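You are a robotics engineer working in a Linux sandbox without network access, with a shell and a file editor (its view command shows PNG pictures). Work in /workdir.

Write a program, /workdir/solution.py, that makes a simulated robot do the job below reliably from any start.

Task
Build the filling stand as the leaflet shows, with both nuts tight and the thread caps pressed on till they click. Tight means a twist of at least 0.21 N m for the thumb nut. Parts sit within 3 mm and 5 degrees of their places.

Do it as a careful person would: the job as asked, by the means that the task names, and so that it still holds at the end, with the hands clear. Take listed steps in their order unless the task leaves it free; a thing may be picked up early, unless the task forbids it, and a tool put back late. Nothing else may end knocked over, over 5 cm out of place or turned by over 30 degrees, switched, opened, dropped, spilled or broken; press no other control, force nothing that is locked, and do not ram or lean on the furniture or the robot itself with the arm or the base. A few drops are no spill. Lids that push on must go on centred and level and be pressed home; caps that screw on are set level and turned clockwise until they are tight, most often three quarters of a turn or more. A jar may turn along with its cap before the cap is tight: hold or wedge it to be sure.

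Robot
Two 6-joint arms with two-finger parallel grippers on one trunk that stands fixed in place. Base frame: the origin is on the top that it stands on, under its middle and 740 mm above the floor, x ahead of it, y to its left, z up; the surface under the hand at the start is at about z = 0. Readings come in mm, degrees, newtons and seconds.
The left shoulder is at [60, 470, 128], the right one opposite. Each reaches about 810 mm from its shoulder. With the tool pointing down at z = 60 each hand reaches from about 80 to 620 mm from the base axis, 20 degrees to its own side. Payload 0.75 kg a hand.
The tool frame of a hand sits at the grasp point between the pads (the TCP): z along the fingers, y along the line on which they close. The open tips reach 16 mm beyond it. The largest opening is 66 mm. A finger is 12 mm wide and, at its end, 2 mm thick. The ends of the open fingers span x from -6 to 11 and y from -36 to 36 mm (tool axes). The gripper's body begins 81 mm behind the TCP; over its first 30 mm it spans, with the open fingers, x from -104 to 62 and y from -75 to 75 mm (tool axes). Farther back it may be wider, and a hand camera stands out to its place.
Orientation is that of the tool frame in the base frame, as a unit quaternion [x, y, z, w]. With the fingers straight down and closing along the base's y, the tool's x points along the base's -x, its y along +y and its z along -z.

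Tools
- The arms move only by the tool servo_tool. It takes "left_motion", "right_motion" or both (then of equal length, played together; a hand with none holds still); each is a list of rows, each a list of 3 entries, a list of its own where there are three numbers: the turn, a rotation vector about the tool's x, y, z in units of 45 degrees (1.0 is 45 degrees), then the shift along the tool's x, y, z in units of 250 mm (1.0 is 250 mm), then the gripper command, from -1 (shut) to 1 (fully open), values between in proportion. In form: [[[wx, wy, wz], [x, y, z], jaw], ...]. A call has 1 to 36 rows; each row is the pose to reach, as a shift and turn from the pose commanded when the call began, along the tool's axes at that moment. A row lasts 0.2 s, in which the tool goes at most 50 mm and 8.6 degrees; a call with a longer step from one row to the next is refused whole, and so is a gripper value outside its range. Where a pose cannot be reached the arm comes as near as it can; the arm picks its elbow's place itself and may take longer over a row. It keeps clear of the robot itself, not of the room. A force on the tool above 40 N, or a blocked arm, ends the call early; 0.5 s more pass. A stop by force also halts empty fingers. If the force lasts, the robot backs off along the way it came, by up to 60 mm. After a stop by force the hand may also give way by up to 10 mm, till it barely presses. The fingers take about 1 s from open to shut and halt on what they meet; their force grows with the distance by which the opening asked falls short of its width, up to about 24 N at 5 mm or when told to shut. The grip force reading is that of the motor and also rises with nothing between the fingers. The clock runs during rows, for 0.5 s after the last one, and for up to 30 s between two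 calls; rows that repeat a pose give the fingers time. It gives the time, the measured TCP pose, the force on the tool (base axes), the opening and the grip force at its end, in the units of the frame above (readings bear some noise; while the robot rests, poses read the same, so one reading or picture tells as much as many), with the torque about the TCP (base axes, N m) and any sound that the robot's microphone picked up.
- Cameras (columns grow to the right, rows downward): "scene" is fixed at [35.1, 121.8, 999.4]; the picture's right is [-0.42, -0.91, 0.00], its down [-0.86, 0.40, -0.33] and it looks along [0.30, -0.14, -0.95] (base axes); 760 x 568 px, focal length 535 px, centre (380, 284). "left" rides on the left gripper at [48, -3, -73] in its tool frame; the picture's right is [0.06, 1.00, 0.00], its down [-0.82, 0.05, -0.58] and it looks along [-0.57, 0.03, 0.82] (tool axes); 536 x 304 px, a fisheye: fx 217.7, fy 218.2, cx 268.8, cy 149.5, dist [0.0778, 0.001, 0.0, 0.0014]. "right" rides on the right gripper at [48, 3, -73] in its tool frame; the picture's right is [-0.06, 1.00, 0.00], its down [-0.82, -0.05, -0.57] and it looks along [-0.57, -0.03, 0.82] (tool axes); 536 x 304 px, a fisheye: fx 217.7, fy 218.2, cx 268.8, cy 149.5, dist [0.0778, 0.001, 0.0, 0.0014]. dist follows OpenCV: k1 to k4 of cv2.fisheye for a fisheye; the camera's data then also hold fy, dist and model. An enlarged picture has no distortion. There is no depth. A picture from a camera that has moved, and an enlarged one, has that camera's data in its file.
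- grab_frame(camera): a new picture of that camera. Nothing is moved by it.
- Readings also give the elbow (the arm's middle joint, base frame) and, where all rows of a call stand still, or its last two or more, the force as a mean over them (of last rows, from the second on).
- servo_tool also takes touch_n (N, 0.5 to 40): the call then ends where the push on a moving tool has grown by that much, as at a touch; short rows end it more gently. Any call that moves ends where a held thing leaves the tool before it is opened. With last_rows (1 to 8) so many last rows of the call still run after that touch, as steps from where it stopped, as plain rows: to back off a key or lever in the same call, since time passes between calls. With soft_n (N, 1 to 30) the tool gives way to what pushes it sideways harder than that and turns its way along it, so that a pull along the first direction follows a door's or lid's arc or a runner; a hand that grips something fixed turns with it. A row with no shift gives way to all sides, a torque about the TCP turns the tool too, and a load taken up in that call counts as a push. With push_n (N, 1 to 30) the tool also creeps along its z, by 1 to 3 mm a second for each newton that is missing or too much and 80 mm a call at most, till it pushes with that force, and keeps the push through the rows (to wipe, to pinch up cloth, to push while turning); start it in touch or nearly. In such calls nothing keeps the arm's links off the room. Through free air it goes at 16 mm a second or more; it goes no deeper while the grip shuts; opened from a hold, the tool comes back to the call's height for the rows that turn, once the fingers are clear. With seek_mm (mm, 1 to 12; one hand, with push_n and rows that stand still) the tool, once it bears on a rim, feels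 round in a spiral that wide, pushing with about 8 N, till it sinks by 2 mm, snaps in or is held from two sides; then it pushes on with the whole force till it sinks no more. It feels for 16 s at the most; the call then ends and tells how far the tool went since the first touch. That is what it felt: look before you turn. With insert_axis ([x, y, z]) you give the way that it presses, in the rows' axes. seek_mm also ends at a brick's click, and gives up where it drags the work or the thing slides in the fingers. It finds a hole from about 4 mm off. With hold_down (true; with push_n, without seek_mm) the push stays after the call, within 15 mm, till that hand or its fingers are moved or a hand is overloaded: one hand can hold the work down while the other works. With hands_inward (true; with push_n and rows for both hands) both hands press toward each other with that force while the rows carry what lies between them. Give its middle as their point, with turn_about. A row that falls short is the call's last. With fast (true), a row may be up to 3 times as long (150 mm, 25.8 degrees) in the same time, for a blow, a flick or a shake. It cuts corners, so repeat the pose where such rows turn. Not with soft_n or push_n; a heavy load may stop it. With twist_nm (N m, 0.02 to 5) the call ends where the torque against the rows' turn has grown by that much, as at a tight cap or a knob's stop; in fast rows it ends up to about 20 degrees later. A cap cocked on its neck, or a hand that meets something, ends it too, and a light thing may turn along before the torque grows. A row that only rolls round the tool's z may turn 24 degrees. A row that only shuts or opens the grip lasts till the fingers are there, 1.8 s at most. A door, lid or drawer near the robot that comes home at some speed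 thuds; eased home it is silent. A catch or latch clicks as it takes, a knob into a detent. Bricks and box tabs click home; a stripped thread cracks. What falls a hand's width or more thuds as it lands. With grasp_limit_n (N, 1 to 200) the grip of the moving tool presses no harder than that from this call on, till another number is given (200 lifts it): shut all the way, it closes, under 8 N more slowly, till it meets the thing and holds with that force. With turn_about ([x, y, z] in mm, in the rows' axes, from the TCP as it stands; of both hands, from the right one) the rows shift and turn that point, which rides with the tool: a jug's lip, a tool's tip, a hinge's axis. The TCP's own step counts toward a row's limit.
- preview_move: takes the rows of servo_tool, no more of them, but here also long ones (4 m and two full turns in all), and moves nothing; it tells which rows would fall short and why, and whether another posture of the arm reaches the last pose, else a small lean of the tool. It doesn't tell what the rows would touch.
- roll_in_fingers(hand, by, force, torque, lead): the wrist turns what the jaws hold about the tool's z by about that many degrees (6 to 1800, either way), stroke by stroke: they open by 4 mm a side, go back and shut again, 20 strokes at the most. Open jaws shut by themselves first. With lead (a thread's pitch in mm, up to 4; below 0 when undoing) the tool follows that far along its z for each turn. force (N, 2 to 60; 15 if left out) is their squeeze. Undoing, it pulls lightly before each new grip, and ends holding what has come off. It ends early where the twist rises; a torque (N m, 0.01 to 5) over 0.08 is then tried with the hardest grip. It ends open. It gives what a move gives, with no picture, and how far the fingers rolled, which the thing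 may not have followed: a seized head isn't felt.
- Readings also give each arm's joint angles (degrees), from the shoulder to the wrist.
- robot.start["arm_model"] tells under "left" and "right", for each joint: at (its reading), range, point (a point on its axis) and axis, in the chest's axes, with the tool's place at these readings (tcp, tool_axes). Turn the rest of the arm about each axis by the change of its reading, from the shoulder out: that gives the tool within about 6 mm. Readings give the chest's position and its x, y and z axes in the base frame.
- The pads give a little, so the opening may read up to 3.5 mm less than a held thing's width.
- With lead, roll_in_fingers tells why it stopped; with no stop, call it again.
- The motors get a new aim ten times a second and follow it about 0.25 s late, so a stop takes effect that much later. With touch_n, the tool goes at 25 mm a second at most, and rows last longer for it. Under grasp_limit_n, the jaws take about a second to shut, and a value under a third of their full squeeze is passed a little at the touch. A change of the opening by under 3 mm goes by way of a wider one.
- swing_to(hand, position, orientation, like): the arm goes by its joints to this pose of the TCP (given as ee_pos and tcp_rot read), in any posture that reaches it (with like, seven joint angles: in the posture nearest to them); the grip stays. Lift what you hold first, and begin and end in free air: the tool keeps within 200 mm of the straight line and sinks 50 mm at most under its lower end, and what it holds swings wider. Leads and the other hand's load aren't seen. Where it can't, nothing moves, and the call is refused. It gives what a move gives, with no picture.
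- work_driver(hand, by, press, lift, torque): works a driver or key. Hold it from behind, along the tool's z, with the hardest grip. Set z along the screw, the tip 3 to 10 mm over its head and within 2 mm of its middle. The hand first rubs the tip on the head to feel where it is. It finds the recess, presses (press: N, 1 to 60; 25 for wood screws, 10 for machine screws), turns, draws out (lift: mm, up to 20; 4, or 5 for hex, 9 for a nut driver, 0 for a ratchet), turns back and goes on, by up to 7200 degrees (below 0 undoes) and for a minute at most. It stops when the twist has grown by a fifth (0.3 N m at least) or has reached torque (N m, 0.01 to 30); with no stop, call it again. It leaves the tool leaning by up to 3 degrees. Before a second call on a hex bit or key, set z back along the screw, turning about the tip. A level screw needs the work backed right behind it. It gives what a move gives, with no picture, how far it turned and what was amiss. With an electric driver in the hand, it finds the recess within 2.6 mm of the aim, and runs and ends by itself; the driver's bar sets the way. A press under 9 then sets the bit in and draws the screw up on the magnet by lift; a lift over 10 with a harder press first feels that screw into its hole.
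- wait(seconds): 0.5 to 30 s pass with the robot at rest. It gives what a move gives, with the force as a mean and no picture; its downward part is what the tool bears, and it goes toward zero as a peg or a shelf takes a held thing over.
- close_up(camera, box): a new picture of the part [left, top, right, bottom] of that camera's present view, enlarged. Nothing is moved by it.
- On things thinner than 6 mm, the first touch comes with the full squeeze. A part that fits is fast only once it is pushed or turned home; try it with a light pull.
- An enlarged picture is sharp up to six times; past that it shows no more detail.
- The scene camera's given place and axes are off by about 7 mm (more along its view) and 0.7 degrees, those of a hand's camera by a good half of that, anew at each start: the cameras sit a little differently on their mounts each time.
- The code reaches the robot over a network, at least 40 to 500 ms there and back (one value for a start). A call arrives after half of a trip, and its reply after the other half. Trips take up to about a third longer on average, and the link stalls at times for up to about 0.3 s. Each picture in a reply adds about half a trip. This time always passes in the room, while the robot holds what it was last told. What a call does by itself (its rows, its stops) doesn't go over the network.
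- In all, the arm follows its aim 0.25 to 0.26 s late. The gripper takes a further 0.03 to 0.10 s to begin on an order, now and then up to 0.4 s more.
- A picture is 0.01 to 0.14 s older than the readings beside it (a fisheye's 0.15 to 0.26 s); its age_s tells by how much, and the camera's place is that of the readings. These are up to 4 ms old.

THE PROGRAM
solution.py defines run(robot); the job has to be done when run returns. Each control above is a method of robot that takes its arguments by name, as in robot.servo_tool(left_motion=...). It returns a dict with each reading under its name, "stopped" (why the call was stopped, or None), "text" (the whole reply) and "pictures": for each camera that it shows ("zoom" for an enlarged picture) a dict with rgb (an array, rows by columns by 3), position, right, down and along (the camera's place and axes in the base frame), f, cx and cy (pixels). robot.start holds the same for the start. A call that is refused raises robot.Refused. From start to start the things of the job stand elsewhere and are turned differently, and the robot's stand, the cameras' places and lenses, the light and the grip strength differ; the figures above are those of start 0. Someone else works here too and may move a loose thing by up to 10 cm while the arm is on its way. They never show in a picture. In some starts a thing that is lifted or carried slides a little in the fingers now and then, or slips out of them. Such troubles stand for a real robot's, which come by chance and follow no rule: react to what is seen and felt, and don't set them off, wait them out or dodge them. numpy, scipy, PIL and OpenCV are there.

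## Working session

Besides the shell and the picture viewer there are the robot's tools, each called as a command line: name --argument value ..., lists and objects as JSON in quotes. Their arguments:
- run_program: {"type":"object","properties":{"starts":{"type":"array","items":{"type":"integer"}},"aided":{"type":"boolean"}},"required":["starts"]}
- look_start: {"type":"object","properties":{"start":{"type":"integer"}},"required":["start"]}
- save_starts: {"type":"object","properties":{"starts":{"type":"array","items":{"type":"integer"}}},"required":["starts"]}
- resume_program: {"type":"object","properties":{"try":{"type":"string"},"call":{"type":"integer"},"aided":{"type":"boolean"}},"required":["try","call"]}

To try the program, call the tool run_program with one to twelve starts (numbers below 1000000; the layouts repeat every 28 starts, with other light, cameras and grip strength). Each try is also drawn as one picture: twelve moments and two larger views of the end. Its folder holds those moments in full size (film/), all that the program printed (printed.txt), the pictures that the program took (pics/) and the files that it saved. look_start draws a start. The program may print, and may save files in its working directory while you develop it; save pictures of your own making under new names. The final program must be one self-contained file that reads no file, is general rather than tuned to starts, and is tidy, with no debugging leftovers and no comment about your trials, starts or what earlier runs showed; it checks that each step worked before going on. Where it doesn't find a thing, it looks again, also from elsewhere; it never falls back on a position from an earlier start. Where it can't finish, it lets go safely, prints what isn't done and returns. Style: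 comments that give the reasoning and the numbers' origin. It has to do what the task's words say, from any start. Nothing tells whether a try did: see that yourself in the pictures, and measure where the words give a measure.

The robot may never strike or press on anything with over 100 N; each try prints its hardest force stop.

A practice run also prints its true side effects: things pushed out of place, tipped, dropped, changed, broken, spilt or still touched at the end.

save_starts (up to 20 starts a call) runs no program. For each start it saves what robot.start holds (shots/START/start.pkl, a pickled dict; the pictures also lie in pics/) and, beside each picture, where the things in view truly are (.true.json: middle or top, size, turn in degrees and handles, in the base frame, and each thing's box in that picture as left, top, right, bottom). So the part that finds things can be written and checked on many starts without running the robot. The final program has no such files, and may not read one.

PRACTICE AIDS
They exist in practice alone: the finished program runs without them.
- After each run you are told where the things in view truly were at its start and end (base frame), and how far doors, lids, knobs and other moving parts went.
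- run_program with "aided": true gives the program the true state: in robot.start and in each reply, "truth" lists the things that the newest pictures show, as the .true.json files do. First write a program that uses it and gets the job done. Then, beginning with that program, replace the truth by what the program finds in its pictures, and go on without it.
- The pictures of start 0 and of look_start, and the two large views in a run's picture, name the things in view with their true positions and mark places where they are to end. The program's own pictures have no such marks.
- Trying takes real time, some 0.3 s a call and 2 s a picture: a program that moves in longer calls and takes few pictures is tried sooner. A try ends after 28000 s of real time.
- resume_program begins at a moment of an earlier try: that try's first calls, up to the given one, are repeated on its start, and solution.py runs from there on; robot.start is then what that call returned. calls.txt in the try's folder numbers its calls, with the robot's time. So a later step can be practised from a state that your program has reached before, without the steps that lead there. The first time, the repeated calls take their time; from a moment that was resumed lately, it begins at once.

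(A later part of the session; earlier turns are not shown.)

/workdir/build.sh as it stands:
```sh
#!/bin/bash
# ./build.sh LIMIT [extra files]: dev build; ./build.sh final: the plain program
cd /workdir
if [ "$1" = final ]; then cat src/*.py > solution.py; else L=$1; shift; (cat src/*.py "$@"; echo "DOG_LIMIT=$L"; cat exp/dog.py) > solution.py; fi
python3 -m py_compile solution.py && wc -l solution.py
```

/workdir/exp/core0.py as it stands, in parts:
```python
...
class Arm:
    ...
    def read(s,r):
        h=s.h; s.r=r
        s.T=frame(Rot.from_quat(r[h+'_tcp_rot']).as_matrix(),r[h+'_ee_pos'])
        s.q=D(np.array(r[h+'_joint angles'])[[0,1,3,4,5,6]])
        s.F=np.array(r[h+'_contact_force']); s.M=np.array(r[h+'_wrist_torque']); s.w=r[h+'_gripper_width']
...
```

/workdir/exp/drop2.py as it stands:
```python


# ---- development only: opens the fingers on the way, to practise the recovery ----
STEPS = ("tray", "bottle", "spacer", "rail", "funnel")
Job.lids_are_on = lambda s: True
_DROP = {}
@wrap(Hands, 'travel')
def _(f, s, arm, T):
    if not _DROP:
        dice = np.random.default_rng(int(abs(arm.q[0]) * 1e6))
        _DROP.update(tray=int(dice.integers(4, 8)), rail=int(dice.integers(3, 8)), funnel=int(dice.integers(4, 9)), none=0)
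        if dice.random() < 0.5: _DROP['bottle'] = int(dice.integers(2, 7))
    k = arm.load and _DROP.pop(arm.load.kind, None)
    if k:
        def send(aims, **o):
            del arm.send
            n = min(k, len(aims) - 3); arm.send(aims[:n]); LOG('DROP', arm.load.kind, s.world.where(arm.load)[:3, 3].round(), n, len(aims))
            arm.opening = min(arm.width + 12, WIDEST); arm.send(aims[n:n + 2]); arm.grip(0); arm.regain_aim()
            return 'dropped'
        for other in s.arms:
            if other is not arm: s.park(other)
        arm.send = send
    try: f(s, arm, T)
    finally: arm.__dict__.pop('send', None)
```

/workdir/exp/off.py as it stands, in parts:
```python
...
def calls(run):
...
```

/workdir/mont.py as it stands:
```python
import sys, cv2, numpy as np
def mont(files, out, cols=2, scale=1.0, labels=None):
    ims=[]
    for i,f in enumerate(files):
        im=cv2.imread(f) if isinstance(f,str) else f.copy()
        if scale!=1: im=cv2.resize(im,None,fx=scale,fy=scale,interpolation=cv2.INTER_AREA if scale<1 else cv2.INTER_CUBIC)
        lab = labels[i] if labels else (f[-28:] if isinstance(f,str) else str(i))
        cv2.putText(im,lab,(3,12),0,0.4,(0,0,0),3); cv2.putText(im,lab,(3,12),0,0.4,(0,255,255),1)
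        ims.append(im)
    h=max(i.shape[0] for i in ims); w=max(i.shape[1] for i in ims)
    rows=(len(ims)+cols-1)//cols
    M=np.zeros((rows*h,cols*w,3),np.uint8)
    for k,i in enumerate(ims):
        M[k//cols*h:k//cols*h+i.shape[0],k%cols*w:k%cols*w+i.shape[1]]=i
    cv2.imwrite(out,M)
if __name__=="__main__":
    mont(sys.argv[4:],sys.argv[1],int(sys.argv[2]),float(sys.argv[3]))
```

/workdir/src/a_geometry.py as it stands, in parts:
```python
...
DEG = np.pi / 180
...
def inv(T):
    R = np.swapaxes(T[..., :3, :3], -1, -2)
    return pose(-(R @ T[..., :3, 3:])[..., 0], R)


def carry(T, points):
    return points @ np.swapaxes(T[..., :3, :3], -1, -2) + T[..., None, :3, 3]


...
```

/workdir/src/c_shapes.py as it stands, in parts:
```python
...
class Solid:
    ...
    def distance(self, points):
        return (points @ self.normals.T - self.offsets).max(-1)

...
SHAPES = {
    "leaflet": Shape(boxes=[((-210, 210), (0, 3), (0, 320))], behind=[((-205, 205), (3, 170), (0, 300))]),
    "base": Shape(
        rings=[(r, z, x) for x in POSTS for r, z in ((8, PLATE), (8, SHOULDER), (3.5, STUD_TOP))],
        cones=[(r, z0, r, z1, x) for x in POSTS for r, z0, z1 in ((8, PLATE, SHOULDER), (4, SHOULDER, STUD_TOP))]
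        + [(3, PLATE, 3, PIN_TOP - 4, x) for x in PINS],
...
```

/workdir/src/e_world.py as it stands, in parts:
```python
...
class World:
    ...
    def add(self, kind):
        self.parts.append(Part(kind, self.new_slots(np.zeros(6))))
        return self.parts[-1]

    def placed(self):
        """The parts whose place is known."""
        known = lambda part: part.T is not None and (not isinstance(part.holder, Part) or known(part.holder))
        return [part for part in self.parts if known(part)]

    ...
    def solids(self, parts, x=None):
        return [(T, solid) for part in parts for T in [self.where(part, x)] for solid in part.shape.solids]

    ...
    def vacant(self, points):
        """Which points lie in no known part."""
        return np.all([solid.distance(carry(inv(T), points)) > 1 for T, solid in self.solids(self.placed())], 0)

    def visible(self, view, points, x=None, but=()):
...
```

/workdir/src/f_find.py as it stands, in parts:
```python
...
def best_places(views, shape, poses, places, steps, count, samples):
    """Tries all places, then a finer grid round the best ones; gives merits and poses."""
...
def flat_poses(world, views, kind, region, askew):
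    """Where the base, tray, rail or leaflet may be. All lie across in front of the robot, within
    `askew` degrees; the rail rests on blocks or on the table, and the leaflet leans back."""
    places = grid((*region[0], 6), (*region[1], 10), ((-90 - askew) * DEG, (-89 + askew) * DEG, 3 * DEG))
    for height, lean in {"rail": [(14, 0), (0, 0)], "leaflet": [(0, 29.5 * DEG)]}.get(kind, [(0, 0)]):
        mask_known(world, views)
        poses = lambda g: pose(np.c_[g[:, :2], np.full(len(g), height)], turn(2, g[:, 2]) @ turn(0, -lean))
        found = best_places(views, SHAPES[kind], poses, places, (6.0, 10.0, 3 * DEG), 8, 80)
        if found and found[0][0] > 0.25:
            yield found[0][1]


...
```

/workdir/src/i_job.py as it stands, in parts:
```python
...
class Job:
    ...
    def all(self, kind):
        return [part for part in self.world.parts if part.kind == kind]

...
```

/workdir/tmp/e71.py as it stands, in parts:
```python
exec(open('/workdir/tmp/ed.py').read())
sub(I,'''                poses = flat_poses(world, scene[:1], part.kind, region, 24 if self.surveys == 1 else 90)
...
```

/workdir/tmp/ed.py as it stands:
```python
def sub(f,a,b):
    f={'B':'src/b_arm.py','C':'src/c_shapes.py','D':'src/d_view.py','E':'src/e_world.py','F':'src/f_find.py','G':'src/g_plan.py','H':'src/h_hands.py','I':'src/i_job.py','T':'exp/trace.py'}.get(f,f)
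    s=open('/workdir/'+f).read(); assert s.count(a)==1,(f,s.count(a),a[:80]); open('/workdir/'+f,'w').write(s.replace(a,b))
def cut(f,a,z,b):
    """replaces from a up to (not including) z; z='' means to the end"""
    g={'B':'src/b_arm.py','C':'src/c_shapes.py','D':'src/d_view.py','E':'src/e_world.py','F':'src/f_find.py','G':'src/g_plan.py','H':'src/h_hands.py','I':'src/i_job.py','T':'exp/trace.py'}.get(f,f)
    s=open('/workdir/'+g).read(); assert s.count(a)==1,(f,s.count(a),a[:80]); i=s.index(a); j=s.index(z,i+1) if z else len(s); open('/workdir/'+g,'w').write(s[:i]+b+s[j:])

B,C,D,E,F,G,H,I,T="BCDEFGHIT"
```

```bash
cd /workdir; export OMP_NUM_THREADS=1; cat > tmp/e72.py <<'EOF'
exec(open('/workdir/tmp/ed.py').read())
sub(F,'''        found = best_places(views, SHAPES[kind], poses, places, (6.0, 10.0, 3 * DEG), 8, 80)
''','''        vacant = world.vacant(carry(poses(places), SHAPES[kind].heart[None])[:, 0])
        found = best_places(views, SHAPES[kind], poses, places[vacant], (6.0, 10.0, 3 * DEG), 8, 80)
''')
sub(E,'''        return np.all([solid.distance(carry(inv(T), points)) > 1 for T, solid in self.solids(self.placed())], 0)
''','''        outside = [solid.distance(carry(inv(T), points)) > 1 for T, solid in self.solids(self.placed())]
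        return np.all([np.ones(len(points), bool), *outside], 0)
''')
EOF
python3 tmp/e72.py; time python3 tmp/t62.py 021_start36 296 rail 021_start31 322 rail 021_start34 51 tray; grep -n "class Shape" -A45 src/c_shapes.py
```

```text
   try [ 282. -117.   18.] tilt 0 [0.35 0.32 0.5  0.28 0.44 0.2 ]
   try [ 392. -107.    4.] tilt 0 [0.76 0.76 0.57 0.79 0.99 0.64]
   try [ 392. -108.    4.] tilt 0 [0.76 0.75 0.57 0.78 0.99 0.65]
   try [537. -76.  17.] tilt 41 [0.3  0.63 0.39 0.29 0.42 0.44]
   try [ 537. -116.   23.] tilt 41 [0.4  0.43 0.61 0.5  0.9  0.52]
   try [ 539. -115.   21.] tilt 41 [0.37 0.34 0.38 0.47 0.68 0.45]
runs/021_start36 0298_rail.pkl 19 t 14 missing []
   true {((394.0, -106.0, 4.0), 0)}
   rail [ 391.7 -107.7    4.2] tilt 1
   plan right cost 52.0 grip 20 base [  0.    0.  183.5]
   try [ 284. -113.   18.] tilt 0 [0.07 0.41 0.3  0.37 0.39 0.07]
   try [406. -97.   4.] tilt 0 [0.99 0.7  0.88 1.   0.69 0.78]
   try [406. -97.   4.] tilt 0 [0.97 0.71 0.86 1.   0.69 0.76]
   try [406. -97.   5.] tilt 4 [0.99 0.71 0.86 1.   0.69 0.83]
   try [406. -98.   4.] tilt 1 [1.   0.75 0.87 1.   0.7  0.85]
   try [406. -97.   6.] tilt 4 [1.   0.71 0.87 1.   0.69 0.83]
runs/021_start31 0324_rail.pkl 19 t 19 missing []
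   true {((408.0, -102.0, 4.0), 0)}
   rail [405.8 -96.9   4.5] tilt 0
   plan right cost 52.0 grip 21 base [  0.    0.  183.5]
   try [ 506. -143.   11.] tilt 0 []
   try [ 379. -181.   17.] tilt 15 [0.97 0.94 0.99 0.97 0.98 0.93]
   try [ 379. -181.   17.] tilt 14 [0.97 0.94 0.99 0.97 0.98 0.93]
   try [ 379. -181.   17.] tilt 15 [0.97 0.94 0.99 0.98 0.98 0.93]
runs/021_start34 0053_tray.pkl 20 t 14 missing []
   true {((382.0, -182.0, 19.0), 16)}
   tray [ 379.1 -180.1   18.3] tilt 15
   plan right cost 5.9 grip 6 base [ 0.  0. 14.]
50:class Shape:
51-    """A part in its own axes (z up, origin under its middle): edges to see, solids to avoid.
52-    rings: (r, z, x); cones: (r0, z0, r1, z1, x), with outlines; boxes: three (from, to);
53-    behind: boxes that show no edges; mouth: the radius of an opening in its top. A clear part has
54-    folds: rings (r, z) that show only as its outline, with the degrees by which the faces below and above look up."""
55-
56-    def __init__(self, rings=(), cones=(), boxes=(), behind=(), folds=(), mouth=0):
57-        self.cones, self.boxes, self.folds, self.clear, self.mouth = cones, boxes, folds, bool(folds), mouth
58-        self.solids = [block(*box) for box in (*boxes, *behind)]
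59-        self.solids += [Solid(np.vstack([circle(r0, z0, *x), circle(r1, z1, *x)])) for r0, z0, r1, z1, *x in cones]
60-        edges = [ring(*numbers) for numbers in rings]
61-        for box in boxes:
62-            corners = np.array(list(itertools.product(*box)), float)
63-            edges += [segment(a, b, 6) for a, b in itertools.combinations(corners, 2) if (a != b).sum() == 1]
64-        self.edges = edges
65-        points = np.vstack([solid.points for solid in self.solids])
66-        self.height, self.reach = points[:, 2].max(), norm(points[:, :2], axis=1).max()
67-        self.widest = max(cones, key=lambda cone: cone[0] + cone[2], default=(0, 0, 0, 0))[:4]
68-        self.heart = Z * (sum(boxes[0][2]) if boxes else self.widest[1] + self.widest[3]) / 2
69-        # Points all over the surface stand in for the part while it is carried.
70-        self.skin = np.vstack([e[::2, :3] for e in edges[len(rings):]] + [
71-            circle(r0 + t * (r1 - r0), z0 + t * (z1 - z0), *x, count=10)
72-            for r0, z0, r1, z1, *x in cones for t in np.linspace(0, 1, 2 + int((z1 - z0) / 30))])
73-
74-    def outlines(self, eye):
75-        """The lines along which the cones and folds turn away from the eye."""
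76-        found = []
77-        for r, z, *faces in self.folds:
78-            edge = ring(r, z)
79-            facing = [(edge[:, :2] @ eye[:2] / r - r) * np.cos(up * DEG) + (eye[2] - z) * np.sin(up * DEG) for up in faces]
80-            found.append(edge[facing[0] * facing[1] < 0])
81-        for r0, z0, r1, z1, *x in self.cones:
82-            axis = X * sum(x)
83-            away = eye - axis
84-            cosine = (r0 + (r1 - r0) * (eye[2] - z0) / (z1 - z0)) / (norm(away[:2]) + 1e-9)
85-            lines = []
86-            for side in (1, -1) if abs(cosine) < 0.95 else ():
87-                out = turn(2, np.arctan2(away[1], away[0]) + side * np.arccos(cosine)) @ X
88-                lines.append(segment(axis + r0 * out + z0 * Z, axis + r1 * out + z1 * Z, 3))
89-            found.append(np.vstack(lines) if lines else np.zeros((0, 6)))
90-        return found
91-
92-    def seen_from(self, eye):
93-        edges = np.vstack(self.edges + self.outlines(eye))
94-        for solid in () if self.clear else self.solids:
95-            edges = edges[~solid.hides(edges[:, :3], eye, -0.1)]
real	0m51.193s
user	0m51.329s
sys	0m1.662s
```

```bash
cd /workdir; export OMP_NUM_THREADS=1; ./build.sh final; time python3 exp/mock.py runs/014_start2 0041_tray 2>&1 | tail -5; ./build.sh 6000 exp/trace.py exp/drop2.py
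```

```text
1937 solution.py
tighten 98 [0.05, 0.05, 0.05, np.float64(0.05), np.float64(0.29), np.float64(0.35), np.float64(0.39), np.float64(0.42)]
tighten 95 [0.05, 0.05, 0.05, np.float64(0.05), np.float64(0.29), np.float64(0.35), np.float64(0.39), np.float64(0.42)]
The filling stand is built.
564 calls [None, None]
2130 solution.py
real	0m7.448s
user	0m7.354s
sys	0m0.082s
```

run_program --starts '[49,31,36,47]' --aided true

```text
start 49: the program ran to its end; ended at 2805 s after 1263 calls; force stops 0; side effects: none; picture: runs/022_start49/film.png
truly, at the start (base frame, mm): stand base middle [296.0, -134.0, 111.0], turned -89.0 degrees; drip tray middle [427.0, -185.0, 11.0], turned 91.0 degrees; uncapped bottle middle [182.0, -382.0, 77.0], turned 98.0 degrees; filling funnel middle [173.0, 246.0, 39.0], turned 108.0 degrees; funnel rail middle [505.0, -169.0, 18.0], turned -90.0 degrees; uncapped bottle middle [462.0, -377.0, 77.0], turned -80.0 degrees; filling funnel middle [493.0, 103.0, 39.0], turned -58.0 degrees; strainer middle [257.0, -378.0, 9.0], turned 178.0 degrees; strainer middle [569.0, -410.0, 9.0], turned 51.0 degrees; uncapped bottle middle [423.0, -464.0, 77.0], turned 155.0 degrees; filling funnel middle [141.0, 96.0, 39.0], turned 96.0 degrees; funnel lid middle [354.0, 179.0, 13.0], turned -62.0 degrees; funnel lid middle [542.0, 225.0, 13.0], turned -87.0 degrees; spacer middle [414.0, 40.0, 25.0], turned -9.0 degrees; strainer middle [379.0, -372.0, 9.0], turned 147.0 degrees; spacer middle [200.0, -459.0, 8.0], turned -80.0 degrees
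truly, at the end (base frame, mm): stand base middle [296.0, -134.0, 111.0], turned -89.0 degrees; drip tray middle [296.0, -135.0, 25.0], turned 91.0 degrees; uncapped bottle middle [293.0, -68.0, 95.0], turned 129.0 degrees; filling funnel middle [173.0, 246.0, 39.0], turned 108.0 degrees; funnel rail middle [297.0, -134.0, 188.0], turned 91.0 degrees; uncapped bottle middle [295.0, -134.0, 95.0], turned -34.0 degrees; filling funnel middle [495.0, -35.0, 39.0], turned 73.0 degrees; strainer middle [257.0, -378.0, 9.0], turned 178.0 degrees; strainer middle [569.0, -410.0, 9.0], turned 51.0 degrees; uncapped bottle middle [297.0, -202.0, 95.0], turned -159.0 degrees; filling funnel middle [141.0, 96.0, 39.0], turned 96.0 degrees; funnel lid middle [354.0, 179.0, 13.0], turned -62.0 degrees; funnel lid middle [542.0, 225.0, 13.0], turned -87.0 degrees; spacer middle [298.0, -262.0, 159.0], turned -35.0 degrees; strainer middle [379.0, -372.0, 9.0], turned 147.0 degrees; spacer middle [294.0, -5.0, 159.0], turned 8.0 degrees
tray: the tray has slipped out of the fingers
rail: the rail has slipped out of the fingers
funnel: the funnel has slipped out of the fingers
Not done: funnel
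real 3367 s, cpu 308 s, 1263 calls, 477 MB

start 31: the program ran to its end; ended at 937 s after 511 calls; force stops 0; side effects: none; picture: runs/022_start31/film.png
truly, at the start (base frame, mm): stand base middle [318.0, -115.0, 111.0], turned -90.0 degrees; drip tray middle [420.0, -138.0, 11.0], turned -91.0 degrees; uncapped bottle middle [357.0, -396.0, 77.0], turned -133.0 degrees; filling funnel middle [114.0, -146.0, 39.0], turned 178.0 degrees; funnel rail middle [502.0, -123.0, 18.0], turned -91.0 degrees; uncapped bottle middle [111.0, -293.0, 77.0], turned -121.0 degrees; filling funnel middle [444.0, 98.0, 41.0], turned -94.0 degrees; strainer middle [462.0, -341.0, 9.0], turned -81.0 degrees; strainer middle [579.0, -451.0, 9.0], turned -154.0 degrees; uncapped bottle middle [336.0, -311.0, 77.0], turned -21.0 degrees; filling funnel middle [138.0, -66.0, 39.0], turned 87.0 degrees; funnel lid middle [324.0, 231.0, 13.0], turned -71.0 degrees; funnel lid middle [605.0, 125.0, 13.0], turned 147.0 degrees; spacer middle [98.0, 46.0, 25.0], turned -141.0 degrees; strainer middle [396.0, -474.0, 9.0], turned -167.0 degrees; spacer middle [185.0, -233.0, 25.0], turned 123.0 degrees
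truly, at the end (base frame, mm): stand base middle [318.0, -115.0, 111.0], turned -90.0 degrees; drip tray middle [318.0, -115.0, 25.0], turned -90.0 degrees; uncapped bottle middle [318.0, -184.0, 95.0], turned -102.0 degrees; filling funnel middle [319.0, -48.0, 199.0], turned 164.0 degrees; funnel rail middle [318.0, -116.0, 188.0], turned 90.0 degrees; uncapped bottle middle [320.0, -115.0, 95.0], turned -136.0 degrees; filling funnel middle [319.0, -117.0, 199.0], turned -60.0 degrees; strainer middle [462.0, -341.0, 9.0], turned -81.0 degrees; strainer middle [579.0, -451.0, 9.0], turned -154.0 degrees; uncapped bottle middle [321.0, -47.0, 95.0], turned -19.0 degrees; filling funnel middle [318.0, -185.0, 199.0], turned 74.0 degrees; funnel lid middle [324.0, 231.0, 13.0], turned -71.0 degrees; funnel lid middle [605.0, 125.0, 13.0], turned 147.0 degrees; strainer middle [396.0, -474.0, 9.0], turned -167.0 degrees; spacer middle [318.0, -243.0, 159.0], turned 110.0 degrees; funnel lid middle [148.0, 200.0, 13.0], turned 81.0 degrees
tray: the tray has slipped out of the fingers
rail: the rail has slipped out of the fingers
funnel: the funnel has slipped out of the fingers
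The filling stand is built.
real 1176 s, cpu 63 s, 511 calls, 468 MB

start 36: the program ran to its end; ended at 1272 s after 585 calls; force stops 0; side effects: none; picture: runs/022_start36/film.png
truly, at the start (base frame, mm): stand base middle [318.0, -115.0, 111.0], turned -90.0 degrees; drip tray middle [419.0, -99.0, 11.0], turned -90.0 degrees; uncapped bottle middle [217.0, -326.0, 77.0], turned 116.0 degrees; filling funnel middle [243.0, 147.0, 39.0], turned 92.0 degrees; funnel rail middle [500.0, -131.0, 18.0], turned -91.0 degrees; uncapped bottle middle [141.0, -199.0, 77.0], turned -123.0 degrees; filling funnel middle [506.0, 102.0, 19.0], turned 111.0 degrees; strainer middle [590.0, -373.0, 9.0], turned 112.0 degrees; strainer middle [314.0, -516.0, 9.0], turned 163.0 degrees; uncapped bottle middle [407.0, -354.0, 77.0], turned 149.0 degrees; filling funnel middle [93.0, 101.0, 39.0], turned 129.0 degrees; funnel lid middle [123.0, -82.0, 13.0], turned -39.0 degrees; funnel lid middle [507.0, 269.0, 13.0], turned 4.0 degrees; spacer middle [374.0, 232.0, 25.0], turned 140.0 degrees; strainer middle [304.0, -347.0, 9.0], turned -84.0 degrees; spacer middle [513.0, -356.0, 25.0], turned -124.0 degrees
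truly, at the end (base frame, mm): stand base middle [318.0, -115.0, 111.0], turned -90.0 degrees; drip tray middle [318.0, -115.0, 25.0], turned -90.0 degrees; uncapped bottle middle [318.0, -113.0, 95.0], turned 132.0 degrees; filling funnel middle [320.0, -45.0, 199.0], turned 17.0 degrees; funnel rail middle [319.0, -114.0, 188.0], turned -90.0 degrees; uncapped bottle middle [319.0, -47.0, 95.0], turned -138.0 degrees; filling funnel middle [320.0, -113.0, 199.0], turned -51.0 degrees; strainer middle [590.0, -373.0, 9.0], turned 112.0 degrees; strainer middle [314.0, -516.0, 9.0], turned 163.0 degrees; uncapped bottle middle [319.0, -182.0, 95.0], turned 163.0 degrees; filling funnel middle [319.0, -181.0, 199.0], turned -142.0 degrees; funnel lid middle [123.0, -82.0, 13.0], turned -39.0 degrees; funnel lid middle [507.0, 269.0, 13.0], turned 4.0 degrees; spacer middle [318.0, 13.0, 159.0], turned 155.0 degrees; strainer middle [304.0, -347.0, 9.0], turned -84.0 degrees; spacer middle [317.0, -243.0, 159.0], turned -78.0 degrees
tray: the tray has slipped out of the fingers
rail: the rail has slipped out of the fingers
rail: the rail has slipped out of the fingers
rail: the rail has slipped out of the fingers
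funnel: the funnel has slipped out of the fingers
The filling stand is built.
real 1505 s, cpu 99 s, 585 calls, 484 MB

start 47: the program ran to its end; ended at 1111 s after 485 calls; force stops 0; side effects: none; picture: runs/022_start47/film.png
truly, at the start (base frame, mm): stand base middle [321.0, -129.0, 111.0], turned -92.0 degrees; drip tray middle [427.0, -140.0, 11.0], turned -89.0 degrees; uncapped bottle middle [202.0, -457.0, 77.0], turned -165.0 degrees; filling funnel middle [304.0, 199.0, 39.0], turned -61.0 degrees; funnel rail middle [501.0, -109.0, 18.0], turned -91.0 degrees; uncapped bottle middle [348.0, -381.0, 77.0], turned 20.0 degrees; filling funnel middle [467.0, 298.0, 39.0], turned 126.0 degrees; strainer middle [393.0, -469.0, 9.0], turned -28.0 degrees; strainer middle [451.0, -385.0, 9.0], turned -74.0 degrees; uncapped bottle middle [598.0, -413.0, 77.0], turned 23.0 degrees; filling funnel middle [270.0, 107.0, 41.0], turned -88.0 degrees; funnel lid middle [103.0, 18.0, 13.0], turned -14.0 degrees; funnel lid middle [611.0, 169.0, 13.0], turned 115.0 degrees; spacer middle [278.0, -334.0, 25.0], turned -96.0 degrees; strainer middle [202.0, -202.0, 9.0], turned -9.0 degrees; spacer middle [282.0, -405.0, 25.0], turned -125.0 degrees
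truly, at the end (base frame, mm): stand base middle [321.0, -129.0, 111.0], turned -92.0 degrees; drip tray middle [320.0, -130.0, 25.0], turned -92.0 degrees; uncapped bottle middle [316.0, -196.0, 95.0], turned -119.0 degrees; filling funnel middle [304.0, 199.0, 39.0], turned -61.0 degrees; funnel rail middle [378.0, -121.0, 45.0], turned 160.0 degrees; uncapped bottle middle [276.0, -153.0, 82.0], turned 79.0 degrees; filling funnel middle [467.0, 298.0, 39.0], turned 126.0 degrees; strainer middle [393.0, -469.0, 9.0], turned -28.0 degrees; strainer middle [451.0, -385.0, 9.0], turned -74.0 degrees; uncapped bottle middle [342.0, -45.0, 97.0], turned 70.0 degrees; filling funnel middle [270.0, 107.0, 41.0], turned -88.0 degrees; funnel lid middle [103.0, 18.0, 13.0], turned -14.0 degrees; funnel lid middle [611.0, 169.0, 13.0], turned 115.0 degrees; spacer middle [317.0, -258.0, 159.0], turned -60.0 degrees; strainer middle [202.0, -202.0, 9.0], turned -9.0 degrees; spacer middle [325.0, -1.0, 159.0], turned -120.0 degrees
tray: the tray has slipped out of the fingers
rail: the rail has slipped out of the fingers
rail: the rail has slipped out of the fingers
rail: no hand finds a way to bring a rail to its place
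rail: no hand finds a way to bring a rail to its place
rail: no hand finds a way to bring a rail to its place
rail: no hand finds a way to bring a rail to its place
rail: no hand finds a way to bring a rail to its place
Not done: rail, funnel
real 1319 s, cpu 113 s, 485 calls, 483 MB
```

```bash
cd /workdir; grep -n -v "^ *fit\|^ *settle" runs/022_start49/trace.txt | grep -n -i "drop\|plan\|trouble\|survey\|funnel" | cut -c1-190 | head -90
```

```text
1:1:  40 SURVEY 22 missing [] cpu 13 [ 52. 136.  32.] []
6:6:  49 DROP tray [ 399. -170.  141.] 6 13
8:8:  52 TROUBLE the tray has slipped out of the fingers
9:9:  91 SURVEY 22 missing [] cpu 16 [ 52. 136.  32.] [('tray', [398.0, -168.0, 1.0, 1.0, -1.0, -90.0])]
79:79: 286 DROP rail [ 428. -134.  176.] 5 18
82:82: 289 TROUBLE the rail has slipped out of the fingers
83:83: 325 SURVEY 22 missing [] cpu 20 [ 52. 136.  32.] [('rail', [425.0, -132.0, -0.0, 0.0, 0.0, -91.0]), ('nut', [364.0, -8.0, 0.0, -0.0, 0.0, 0.0])]
108:108: 371 PICK funnel [495.  99.  -1.] left cost 6.2 lean 50 to [ 298. -138.  161.]
109:109: 374    fit funnel loose hand f70 moved [-0.3  0.3  0.1 -0.   0.1 -0. ] 
112:112: 380 DROP funnel [470.  67. 100.] 5 25
114:114: 383 TROUBLE the funnel has slipped out of the fingers
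115:115: 419 SURVEY 21 missing ['funnel'] cpu 10 [ 52. 136.  32.] []
116:116: 456 SURVEY 21 missing ['funnel'] cpu 11 [ 52. 136.  32.] []
117:117: 490 SURVEY 21 missing ['funnel'] cpu 9 [ 52. 136.  32.] []
118:118: 524 SURVEY 21 missing ['funnel'] cpu 9 [ 52. 136.  32.] []
119:119: 561 SURVEY 21 missing ['funnel'] cpu 11 [ 52. 136.  32.] []
120:120: 595 SURVEY 21 missing ['funnel'] cpu 10 [ 52. 136.  32.] []
121:121: 629 SURVEY 21 missing ['funnel'] cpu 9 [ 52. 136.  32.] []
122:122: 666 SURVEY 21 missing ['funnel'] cpu 10 [ 52. 136.  32.] []
123:123: 700 SURVEY 21 missing ['funnel'] cpu 10 [ 52. 136.  32.] []
124:124: 734 SURVEY 21 missing ['funnel'] cpu 10 [ 52. 136.  32.] []
125:125: 770 SURVEY 21 missing ['funnel'] cpu 11 [ 52. 136.  32.] []
126:126: 806 SURVEY 21 missing ['funnel'] cpu 11 [ 52. 136.  32.] []
127:127: 840 SURVEY 21 missing ['funnel'] cpu 9 [ 52. 136.  32.] []
128:128: 876 SURVEY 21 missing ['funnel'] cpu 11 [ 52. 136.  32.] []
129:129: 912 SURVEY 21 missing ['funnel'] cpu 9 [ 52. 136.  32.] []
130:130: 946 SURVEY 21 missing ['funnel'] cpu 10 [ 52. 136.  32.] []
131:131: 982 SURVEY 21 missing ['funnel'] cpu 11 [ 52. 136.  32.] []
132:132:1018 SURVEY 21 missing ['funnel'] cpu 10 [ 52. 136.  32.] []
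133:133:1052 SURVEY 21 missing ['funnel'] cpu 10 [ 52. 136.  32.] []
134:134:1086 SURVEY 21 missing ['funnel'] cpu 9 [ 52. 136.  32.] []
135:135:1123 SURVEY 21 missing ['funnel'] cpu 10 [ 52. 136.  32.] []
136:136:1157 SURVEY 21 missing ['funnel'] cpu 10 [ 52. 136.  32.] []
137:137:1191 SURVEY 21 missing ['funnel'] cpu 10 [ 52. 136.  32.] []
138:138:1228 SURVEY 21 missing ['funnel'] cpu 10 [ 52. 136.  32.] []
139:139:1262 SURVEY 21 missing ['funnel'] cpu 10 [ 52. 136.  32.] []
```

```bash
cd /workdir; grep -n -i "rail" runs/022_start47/trace.txt | cut -c1-220 | head -50; cat exp/trace.py | head -120
```

```text
75: 252 PICK rail [ 502. -104.   13.] right cost 8.7 lean 15 to [ 322. -126.  183.]
76: 254    fit rail loose hand r93 moved [-0.1  0.1 -0.  -0.   0.   0. ] 
79: 259 DROP rail [440. -97. 147.] 4 14
82: 262 TROUBLE the rail has slipped out of the fingers
83: 298 SURVEY 22 missing [] cpu 17 [ 55. 138.  30.] [('rail', [439.0, -98.0, 0.0, -0.0, 0.0, -97.0])]
84: 298 PICK rail [439. -98.   0.] right cost 10.9 lean 10 to [ 322. -126.  183.]
85: 301    fit rail loose hand r97 moved [0.4 0.2 0.1 0.  0.1 0. ] stand68 
89: 306 TROUBLE the rail has slipped out of the fingers
90: 342 SURVEY 21 missing ['rail'] cpu 15 [ 55. 138.  30.] []
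91: 379 SURVEY 22 missing [] cpu 18 [ 55. 138.  30.] [('rail', [512.0, -112.0, 47.0, 30.0, 30.0, 85.0])]
92: 379 TROUBLE no hand finds a way to bring a rail to its place
93: 379 TROUBLE no hand finds a way to bring a rail to its place
94: 413 SURVEY 22 missing [] cpu 12 [ 55. 138.  30.] [('rail', [562.0, -196.0, 12.0, 1.0, -1.0, -91.0])]
95: 413 TROUBLE no hand finds a way to bring a rail to its place
97: 447 TROUBLE no hand finds a way to bring a rail to its place
99: 484 TROUBLE no hand finds a way to bring a rail to its place


# ---- development only: traces and saved states ----
import os as _os, pickle as _pk, time as _tm, sys as _sys, traceback as _tb, marshal as _ms, types as _ty
np.set_printoptions(precision=2, suppress=True, linewidth=200)
_LOG = open('trace.txt', 'w')
def LOG(*a):
    print('%4d' % COUNT[0], *a, file=_LOG, flush=True)
def overlay(W, v, parts, tag):
    im = cv2.cvtColor(np.uint8(np.clip(cv2.cvtColor(v.lab, cv2.COLOR_Lab2RGB), 0, 1) * 255), cv2.COLOR_RGB2BGR)
    for i, (p, e) in enumerate(zip(parts, W.edges(v, parts, W.x))):
        for u in v.project(carry(W.where(p), e[:, :3])):
            cv2.circle(im, tuple(np.round(u * 8).astype(int).tolist()), 5, (255, 0, 255) if i == 0 else (0, 255, 255), -1, cv2.LINE_AA, 3)
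    cv2.imwrite('ov_%04d_%s.jpg' % (COUNT[0], tag), im)
def tw(T):
    t = to_twist(T); return np.r_[t[:3], t[3:] / DEG]
def rel(s, P):
    d = (s.world.where(P.part) - seat_pose(s.world, P.seat))[:3, 3]; y = unit(s.world.tool(P.arm)[:3, 1] * [1, 1, 0])
    return np.array([d @ np.cross(Z, y), d @ y, d[2]]).round(1)
def wrap(cls, name):
    def deco(g):
        f = getattr(cls, name); setattr(cls, name, lambda s, *a, **k: g(f, s, *a, **k))
    return deco
_LAST = ['']
@wrap(World, 'refit')
def _(f, s, view, parts, doubt, least):
    _os.makedirs('fits', exist_ok=True); stand = parts[0].kind == 'base'
    if _JOB[0] and not _os.path.exists('fits/%04d.pkl' % COUNT[0]):
        with open('fits/%04d.pkl' % COUNT[0], 'wb') as o:
            keep = s.clutter, s.P, view.lab, view.field; s.clutter = view.lab = view.field = None; s.P = np.float32(s.P)
            try: _P(o).dump((s, view, parts, doubt, least))
            except Exception as e: LOG('no dump', repr(e))
            s.clutter, s.P, view.lab, view.field = keep
    before = s.on_holder(parts[0]); r = f(s, view, parts, doubt, least); moved = tw(inv(before) @ s.on_holder(parts[0])).round(1)
    if stand:
        _LAST[0] = 'stand%.0f %s' % (100 * r, moved[[0, 1, 5]] if norm(moved) > 1 else '')
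        return r
    LOG('   fit', parts[0].kind, 'held' if isinstance(parts[0].holder, Arm) else 'seated' if parts[0].holder else 'loose', 'hand' if view.arm else 'scene',
        '%s%.0f' % (parts[0].kind[0], 100 * r), 'moved', moved, _LAST[0]); _LAST[0] = ''
    overlay(s, view, parts + [p for p in s.stand() if parts[0].holder and p is not parts[0]], parts[0].kind + ('' if view.arm else '_scene'))
    return r
@wrap(Hands, 'press')
def _(f, s, arm, force, **k):
    b = rel(s, s.plan); f(s, arm, force, **k); LOG('   press', force, k, b, '->', rel(s, s.plan))
@wrap(Hands, 'settle')
def _(f, s, arm, point, target, *a, **k):
    n = COUNT[0]; m = lambda: carry(s.world.tool(arm), point[None])[0] - target
    b = m()
    try: f(s, arm, point, target, *a, **k)
    finally: LOG('   settle', b.round(1), '->', m().round(1), COUNT[0] - n)
@wrap(Hands, 'sink')
def _(f, s, arm, point, height, *a):
    n = COUNT[0]; m = lambda: carry(s.world.tool(arm), point[None])[0] - height * Z
    b = m(); r = f(s, arm, point, height, *a); P = s.plan
    LOG('   sink %.1f -> %.1f' % (b[2], r), 'rel', rel(s, P), COUNT[0] - n); return r
@wrap(Arm, 'read')
def _(f, s, reply):
    f(s, reply)
    if reply is not s.robot.start and (reply.get('stopped') or reply.get('heard')): LOG('   !!', reply.get('stopped'), reply.get('heard'), 'w', s.width)
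@wrap(Arm, 'grip')
def _(f, s, w, **k):
    r = f(s, w, **k)
    if not w: LOG('   grip', s.width)
    return r
@wrap(Hands, 'pick')
def _(f, s, P):
    g = HANDLING[P.part.kind].grips[P.grip]
    LOG('PICK', P.part.kind, s.world.where(P.part)[:3, 3].round(), P.arm.side, 'cost %.1f lean %.0f' % (P.cost, between(-g[:3, 2], Z) / DEG), 'to', seat_pose(s.world, P.seat)[:3, 3].round()); return f(s, P)
@wrap(Hands, 'place')
def _(f, s, P):
    s.plan = P; f(s, P); LOG('PLACED', P.part.kind, 'seated', P.part.seated, 'sure', P.part.sure, 'fast', P.part.fast, tw(inv(P.seat.T) @ s.world.on_holder(P.part)).round(1))
@wrap(Job, 'survey')
def _(f, s):
    t = _tm.process_time(); old = {p: s.world.where(p) for p in s.world.placed()}; f(s); new = s.world.placed()
    LOG('SURVEY', len(new), 'missing', [p.kind for p in s.world.parts if p not in new], 'cpu %.0f' % (_tm.process_time() - t), np.round(np.array(s.hues or 0) / DEG),
        [(p.kind, tw(s.world.where(p)).round().tolist()) for p in new if old and (p not in old or norm((old[p] - s.world.where(p))[:3, 3]) > 4)])
class _P(_pk.Pickler):
    def persistent_id(s, o):
        if o is _JOB[0].robot: return 'robot'
        if isinstance(o, Shape): return 'shape ' + [k for k, v in SHAPES.items() if v is o][0]
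        if isinstance(o, type) and o.__name__ in ('Arm', 'World', 'Part', 'Hands', 'Job', 'View', 'Errors', 'Seat', 'Plan', 'Clutter', 'Solid'): return 'class ' + o.__name__
    def reducer_override(s, o):
        if type(o).__name__ in ('Errors', 'Seat', 'Plan'): return type(o), tuple(o)
        if type(o).__name__ in ('Arm', 'World', 'Part', 'Hands', 'Job', 'View', 'Clutter', 'Solid'): return object.__new__, (type(o),), o.__dict__
        return NotImplemented
def load_job(path, robot):
    class U(_pk.Unpickler):
        def persistent_load(s, i):
            return robot if i == 'robot' else SHAPES[i[6:]] if i.startswith('shape') else globals()[i[6:]]
    return U(open(path, 'rb')).load()
_JOB = [None]
@wrap(Job, 'advance')
def _(f, s, kind):
    _JOB[0] = s; _os.makedirs('states', exist_ok=True); whole = s.hands.whole; whole.lab = whole.field = None
    try:
        with open('states/%04d_%s.pkl' % (COUNT[0], kind), 'wb') as o: _P(o).dump(s)
    except Exception as e: LOG('no dump', repr(e))
    try:
        return f(s, kind)
    except Trouble as e:
        LOG('TROUBLE', e); raise
    except Exception as e:
        LOG('EXC', _tb.format_exc()); raise
@wrap(Hands, 'tighten')
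def _(f, s, nut, home):
    LOG('TIGHTEN', s.world.where(nut)[:3, 3].round()); f(s, nut, home); LOG('TIGHT')
@wrap(Arm, 'roll')
def _(f, s, to, *a, **k):
    q = s.q[5]; r = f(s, to, *a, **k)
    if k: LOG('   roll %.0f -> %.0f (%.0f) twist %.2f w %.1f elbow %.0f' % (q / DEG, s.q[5] / DEG, to / DEG, s.twist, s.width, s.q[2] / DEG))
    return r
@wrap(Hands, 'wrench')
def _(f, s, arm, last):
    T = []; send = arm.send
    def spy(*a, **k):
        r = send(*a, **k); T.append('%.2f' % arm.twist); return r
    arm.send = spy
    try: r = f(s, arm, last)
    finally: del arm.send
    LOG('   wrench', r, 'to %.0f w %.1f' % (arm.q[5] / DEG, arm.width), *T); return r
```

```bash
cd /workdir; sed -n '/PICK rail/,/PICK funnel/p' runs/022_start36/trace.txt | cut -c1-200 | head -70; echo; sed -n 84,90p runs/022_start47/trace.txt | cut -c1-200;  echo; sed -n '/PICK spacer/,/PICK rail/p' runs/022_start49/trace.txt | cut -c1-160 | head -40; ls runs/022_start49/film | tail -3
```

```text
 265 PICK rail [ 499. -133.   13.] right cost 5.1 lean 5 to [ 317. -117.  184.]
 267    fit rail loose hand r89 moved [-0.1 -0.2 -0.  -0.  -0.  -0. ] 
 270    settle [0.3 1.3 1.5] -> [-0.3 -0.4 -0.8] 2
 271    grip 39.5
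 272    !! stopped in row 8 (right hand): the held thing left the tool; the commanded pose is now the measured one None w 0.2
 273 TROUBLE the rail has slipped out of the fingers
 309 SURVEY 22 missing [] cpu 18 [ 53. 137.  31.] [('rail', [497.0, -134.0, 14.0, 0.0, -0.0, -90.0])]
 309 PICK rail [ 497. -134.   14.] right cost 7.4 lean 5 to [ 317. -117.  184.]
 312    fit rail loose hand r93 moved [-0.3  0.1 -0.2  0.  -0.1 -0. ] stand82 
 315    settle [-0.4 -1.  -0.3] -> [-0.7 -0.7  1. ] 2
 316    grip 39.8
 317 TROUBLE the rail has slipped out of the fingers
 353 SURVEY 22 missing [] cpu 17 [ 53. 137.  31.] [('rail', [475.0, -137.0, 8.0, -3.0, 2.0, 99.0])]
 353 PICK rail [ 475. -137.    8.] right cost 6.6 lean 5 to [ 317. -117.  184.]
 356    fit rail loose hand r92 moved [ 0.4  0.1 -0.1  0.   0.1 -0.1] stand81 
 357    settle [-0.6 -0.7  0. ] -> [-0.6 -0.7  0. ] 0
 358    grip 39.2
 360 DROP rail [ 444. -115.  127.] 3 18
 361    !! None thud w 51.5
 362    grip 0.0
 363 TROUBLE the rail has slipped out of the fingers
 402 SURVEY 22 missing [] cpu 18 [ 53. 137.  31.] [('rail', [446.0, -115.0, 0.0, 0.0, 0.0, -84.0])]
 402 PICK rail [ 446. -115.    0.] right cost 10.8 lean 10 to [ 317. -117.  184.]
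 405    fit rail loose hand r86 moved [ 0.   0.3 -0.1  0.  -0.   0. ] stand82 
 407    settle [-1.8 -0.3  1.2] -> [-0.1  1.   1.4] 1
 408    grip 39.7
 411    fit rail held hand r94 moved [ 0.4  0.3  0.1  0.1  0.3 -0. ] stand0 
 412    fit rail held scene r97 moved [-0. -0.  0.  0. -0.  0.] stand78 
 413    settle [-0.  -0.7  3.1] -> [-0.  -0.7  3.1] 0
 418    sink 7.1 -> -0.2 rel [-1.4  0.3 33.8] 5
 423    sink 1.2 -> 1.1 rel [0.6 0.2 1.4] 4
 426    fit rail seated hand r93 moved [-0.2 -0.3  0.3  0.1 -0.1  0. ] stand85 
 427    fit rail seated scene r94 moved [-0.4  0.2  0.8 -0.1  0.4 -0.1] stand78 
 427 PLACED rail seated True sure True fast False [0. 0. 0. 0. 0. 0.]
 427 PICK funnel [470.  91.   6.] left cost 10.0 lean 90 to [167.  55.   5.]

 298 PICK rail [439. -98.   0.] right cost 10.9 lean 10 to [ 322. -126.  183.]
 301    fit rail loose hand r97 moved [0.4 0.2 0.1 0.  0.1 0. ] stand68 
 302    settle [-0.4 -0.1  0.4] -> [-0.4 -0.1  0.4] 0
 303    grip 39.7
 305    !! stopped in row 25 (right hand): the held thing left the tool; the commanded pose is now the measured one None w 0.0
 306 TROUBLE the rail has slipped out of the fingers
 342 SURVEY 21 missing ['rail'] cpu 15 [ 55. 138.  30.] []

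 215 PICK spacer [ 225. -459.    8.] right cost 10.9 lean 50 to [296. -10. 134.]
 217    fit spacer loose hand s92 moved [ 0.7 -0.5 -0.   0.  -0.1 -0. ] 
 219    settle [-1.7 -0.8  2.1] -> [ 1.  -0.3  0.5] 1
 220    grip 16.2
 223    fit spacer held hand s99 moved [-1.7 -0.4  0.9 -0.2  2.9 -0. ] stand82 
 229    settle [-1.9 -0.   6.6] -> [-0.5 -1.5  5.6] 5
 238    sink 9.6 -> -0.3 rel [-0.1  0.4 83.7] 9
 245    sink 6.6 -> 1.4 rel [-2.5  0.7  1.7] 6
 248    fit spacer seated hand s88 moved [-0.8  0.6  0.3  0.1 -0.3  0. ] stand85 
 248 PLACED spacer seated True sure True fast False [0. 0. 0. 0. 0. 0.]
 248 PICK spacer [415.  36.  -1.] right cost 1.0 lean 20 to [ 300. -266.  133.]
 250    fit spacer loose hand s94 moved [ 0.1  0.1 -0.2  0.   0.  -0. ] 
 252    settle [-1.6  0.1 -1.8] -> [ 0.4  0.8 -1.4] 1
 253    grip 15.6
 256    fit spacer held hand s98 moved [ 3.1 -0.6  0.3 -0.4 -0.7  0. ] stand85 
 261    settle [-1.4 -0.4  5.6] -> [-1.5 -1.5  5.9] 4
 267    sink 9.9 -> -0.2 rel [-0.8  0.8 83.8] 6
 276    sink 3.0 -> 0.9 rel [-0.6  0.   1.2] 8
 279    fit spacer seated hand s84 moved [-0.2 -0.3 -0.2  0.   0.1  0. ] stand85 
 279 PLACED spacer seated True sure True fast False [0. 0. 0. 0. 0. 0.]
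 279 PICK rail [ 506. -173.   13.] right cost 13.9 lean 0 to [ 298. -138.  183.]
09_2222s.png
10_2554s.png
11_2805s.png
```

```bash
cd /workdir; export OMP_NUM_THREADS=1; cat > tmp/t64.py <<'EOF'
exec(open('/workdir/exp/off.py').read())
C=calls('runs/022_start49')
seen=set()
for i in range(383,420):
    n,k,r,t=C[i]
    if isinstance(r,dict):
        for x in r.get('truth') or []:
            if x['name'].endswith('funnel') and x['centre'][0]>400: seen.add(str(x))
        for p in r['pictures'].values(): print(i,k['camera'],p['file'])
print(seen)
EOF
python3 tmp/t64.py
```

```text
387 scene runs/022_start49/pics/431_scene.png
388 scene runs/022_start49/pics/432_zoom.png
389 scene runs/022_start49/pics/433_zoom.png
390 scene runs/022_start49/pics/434_zoom.png
391 scene runs/022_start49/pics/435_zoom.png
392 scene runs/022_start49/pics/436_zoom.png
393 scene runs/022_start49/pics/437_zoom.png
395 right runs/022_start49/pics/439_zoom.png
397 right runs/022_start49/pics/441_zoom.png
399 right runs/022_start49/pics/443_zoom.png
401 right runs/022_start49/pics/445_zoom.png
403 right runs/022_start49/pics/447_zoom.png
405 right runs/022_start49/pics/449_zoom.png
408 right runs/022_start49/pics/453_zoom.png
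411 left runs/022_start49/pics/456_zoom.png
413 left runs/022_start49/pics/458_zoom.png
415 left runs/022_start49/pics/460_zoom.png
417 left runs/022_start49/pics/462_zoom.png
419 left runs/022_start49/pics/464_zoom.png
{"{'name': 'filling funnel', 'centre': [495.0, -35.0, 39.0], 'size': [56.0, 56.0, 78.0], 'yaw': 73.0, 'tilt': 180, 'foot_top_z': [0.0, 78.0]}"}
```

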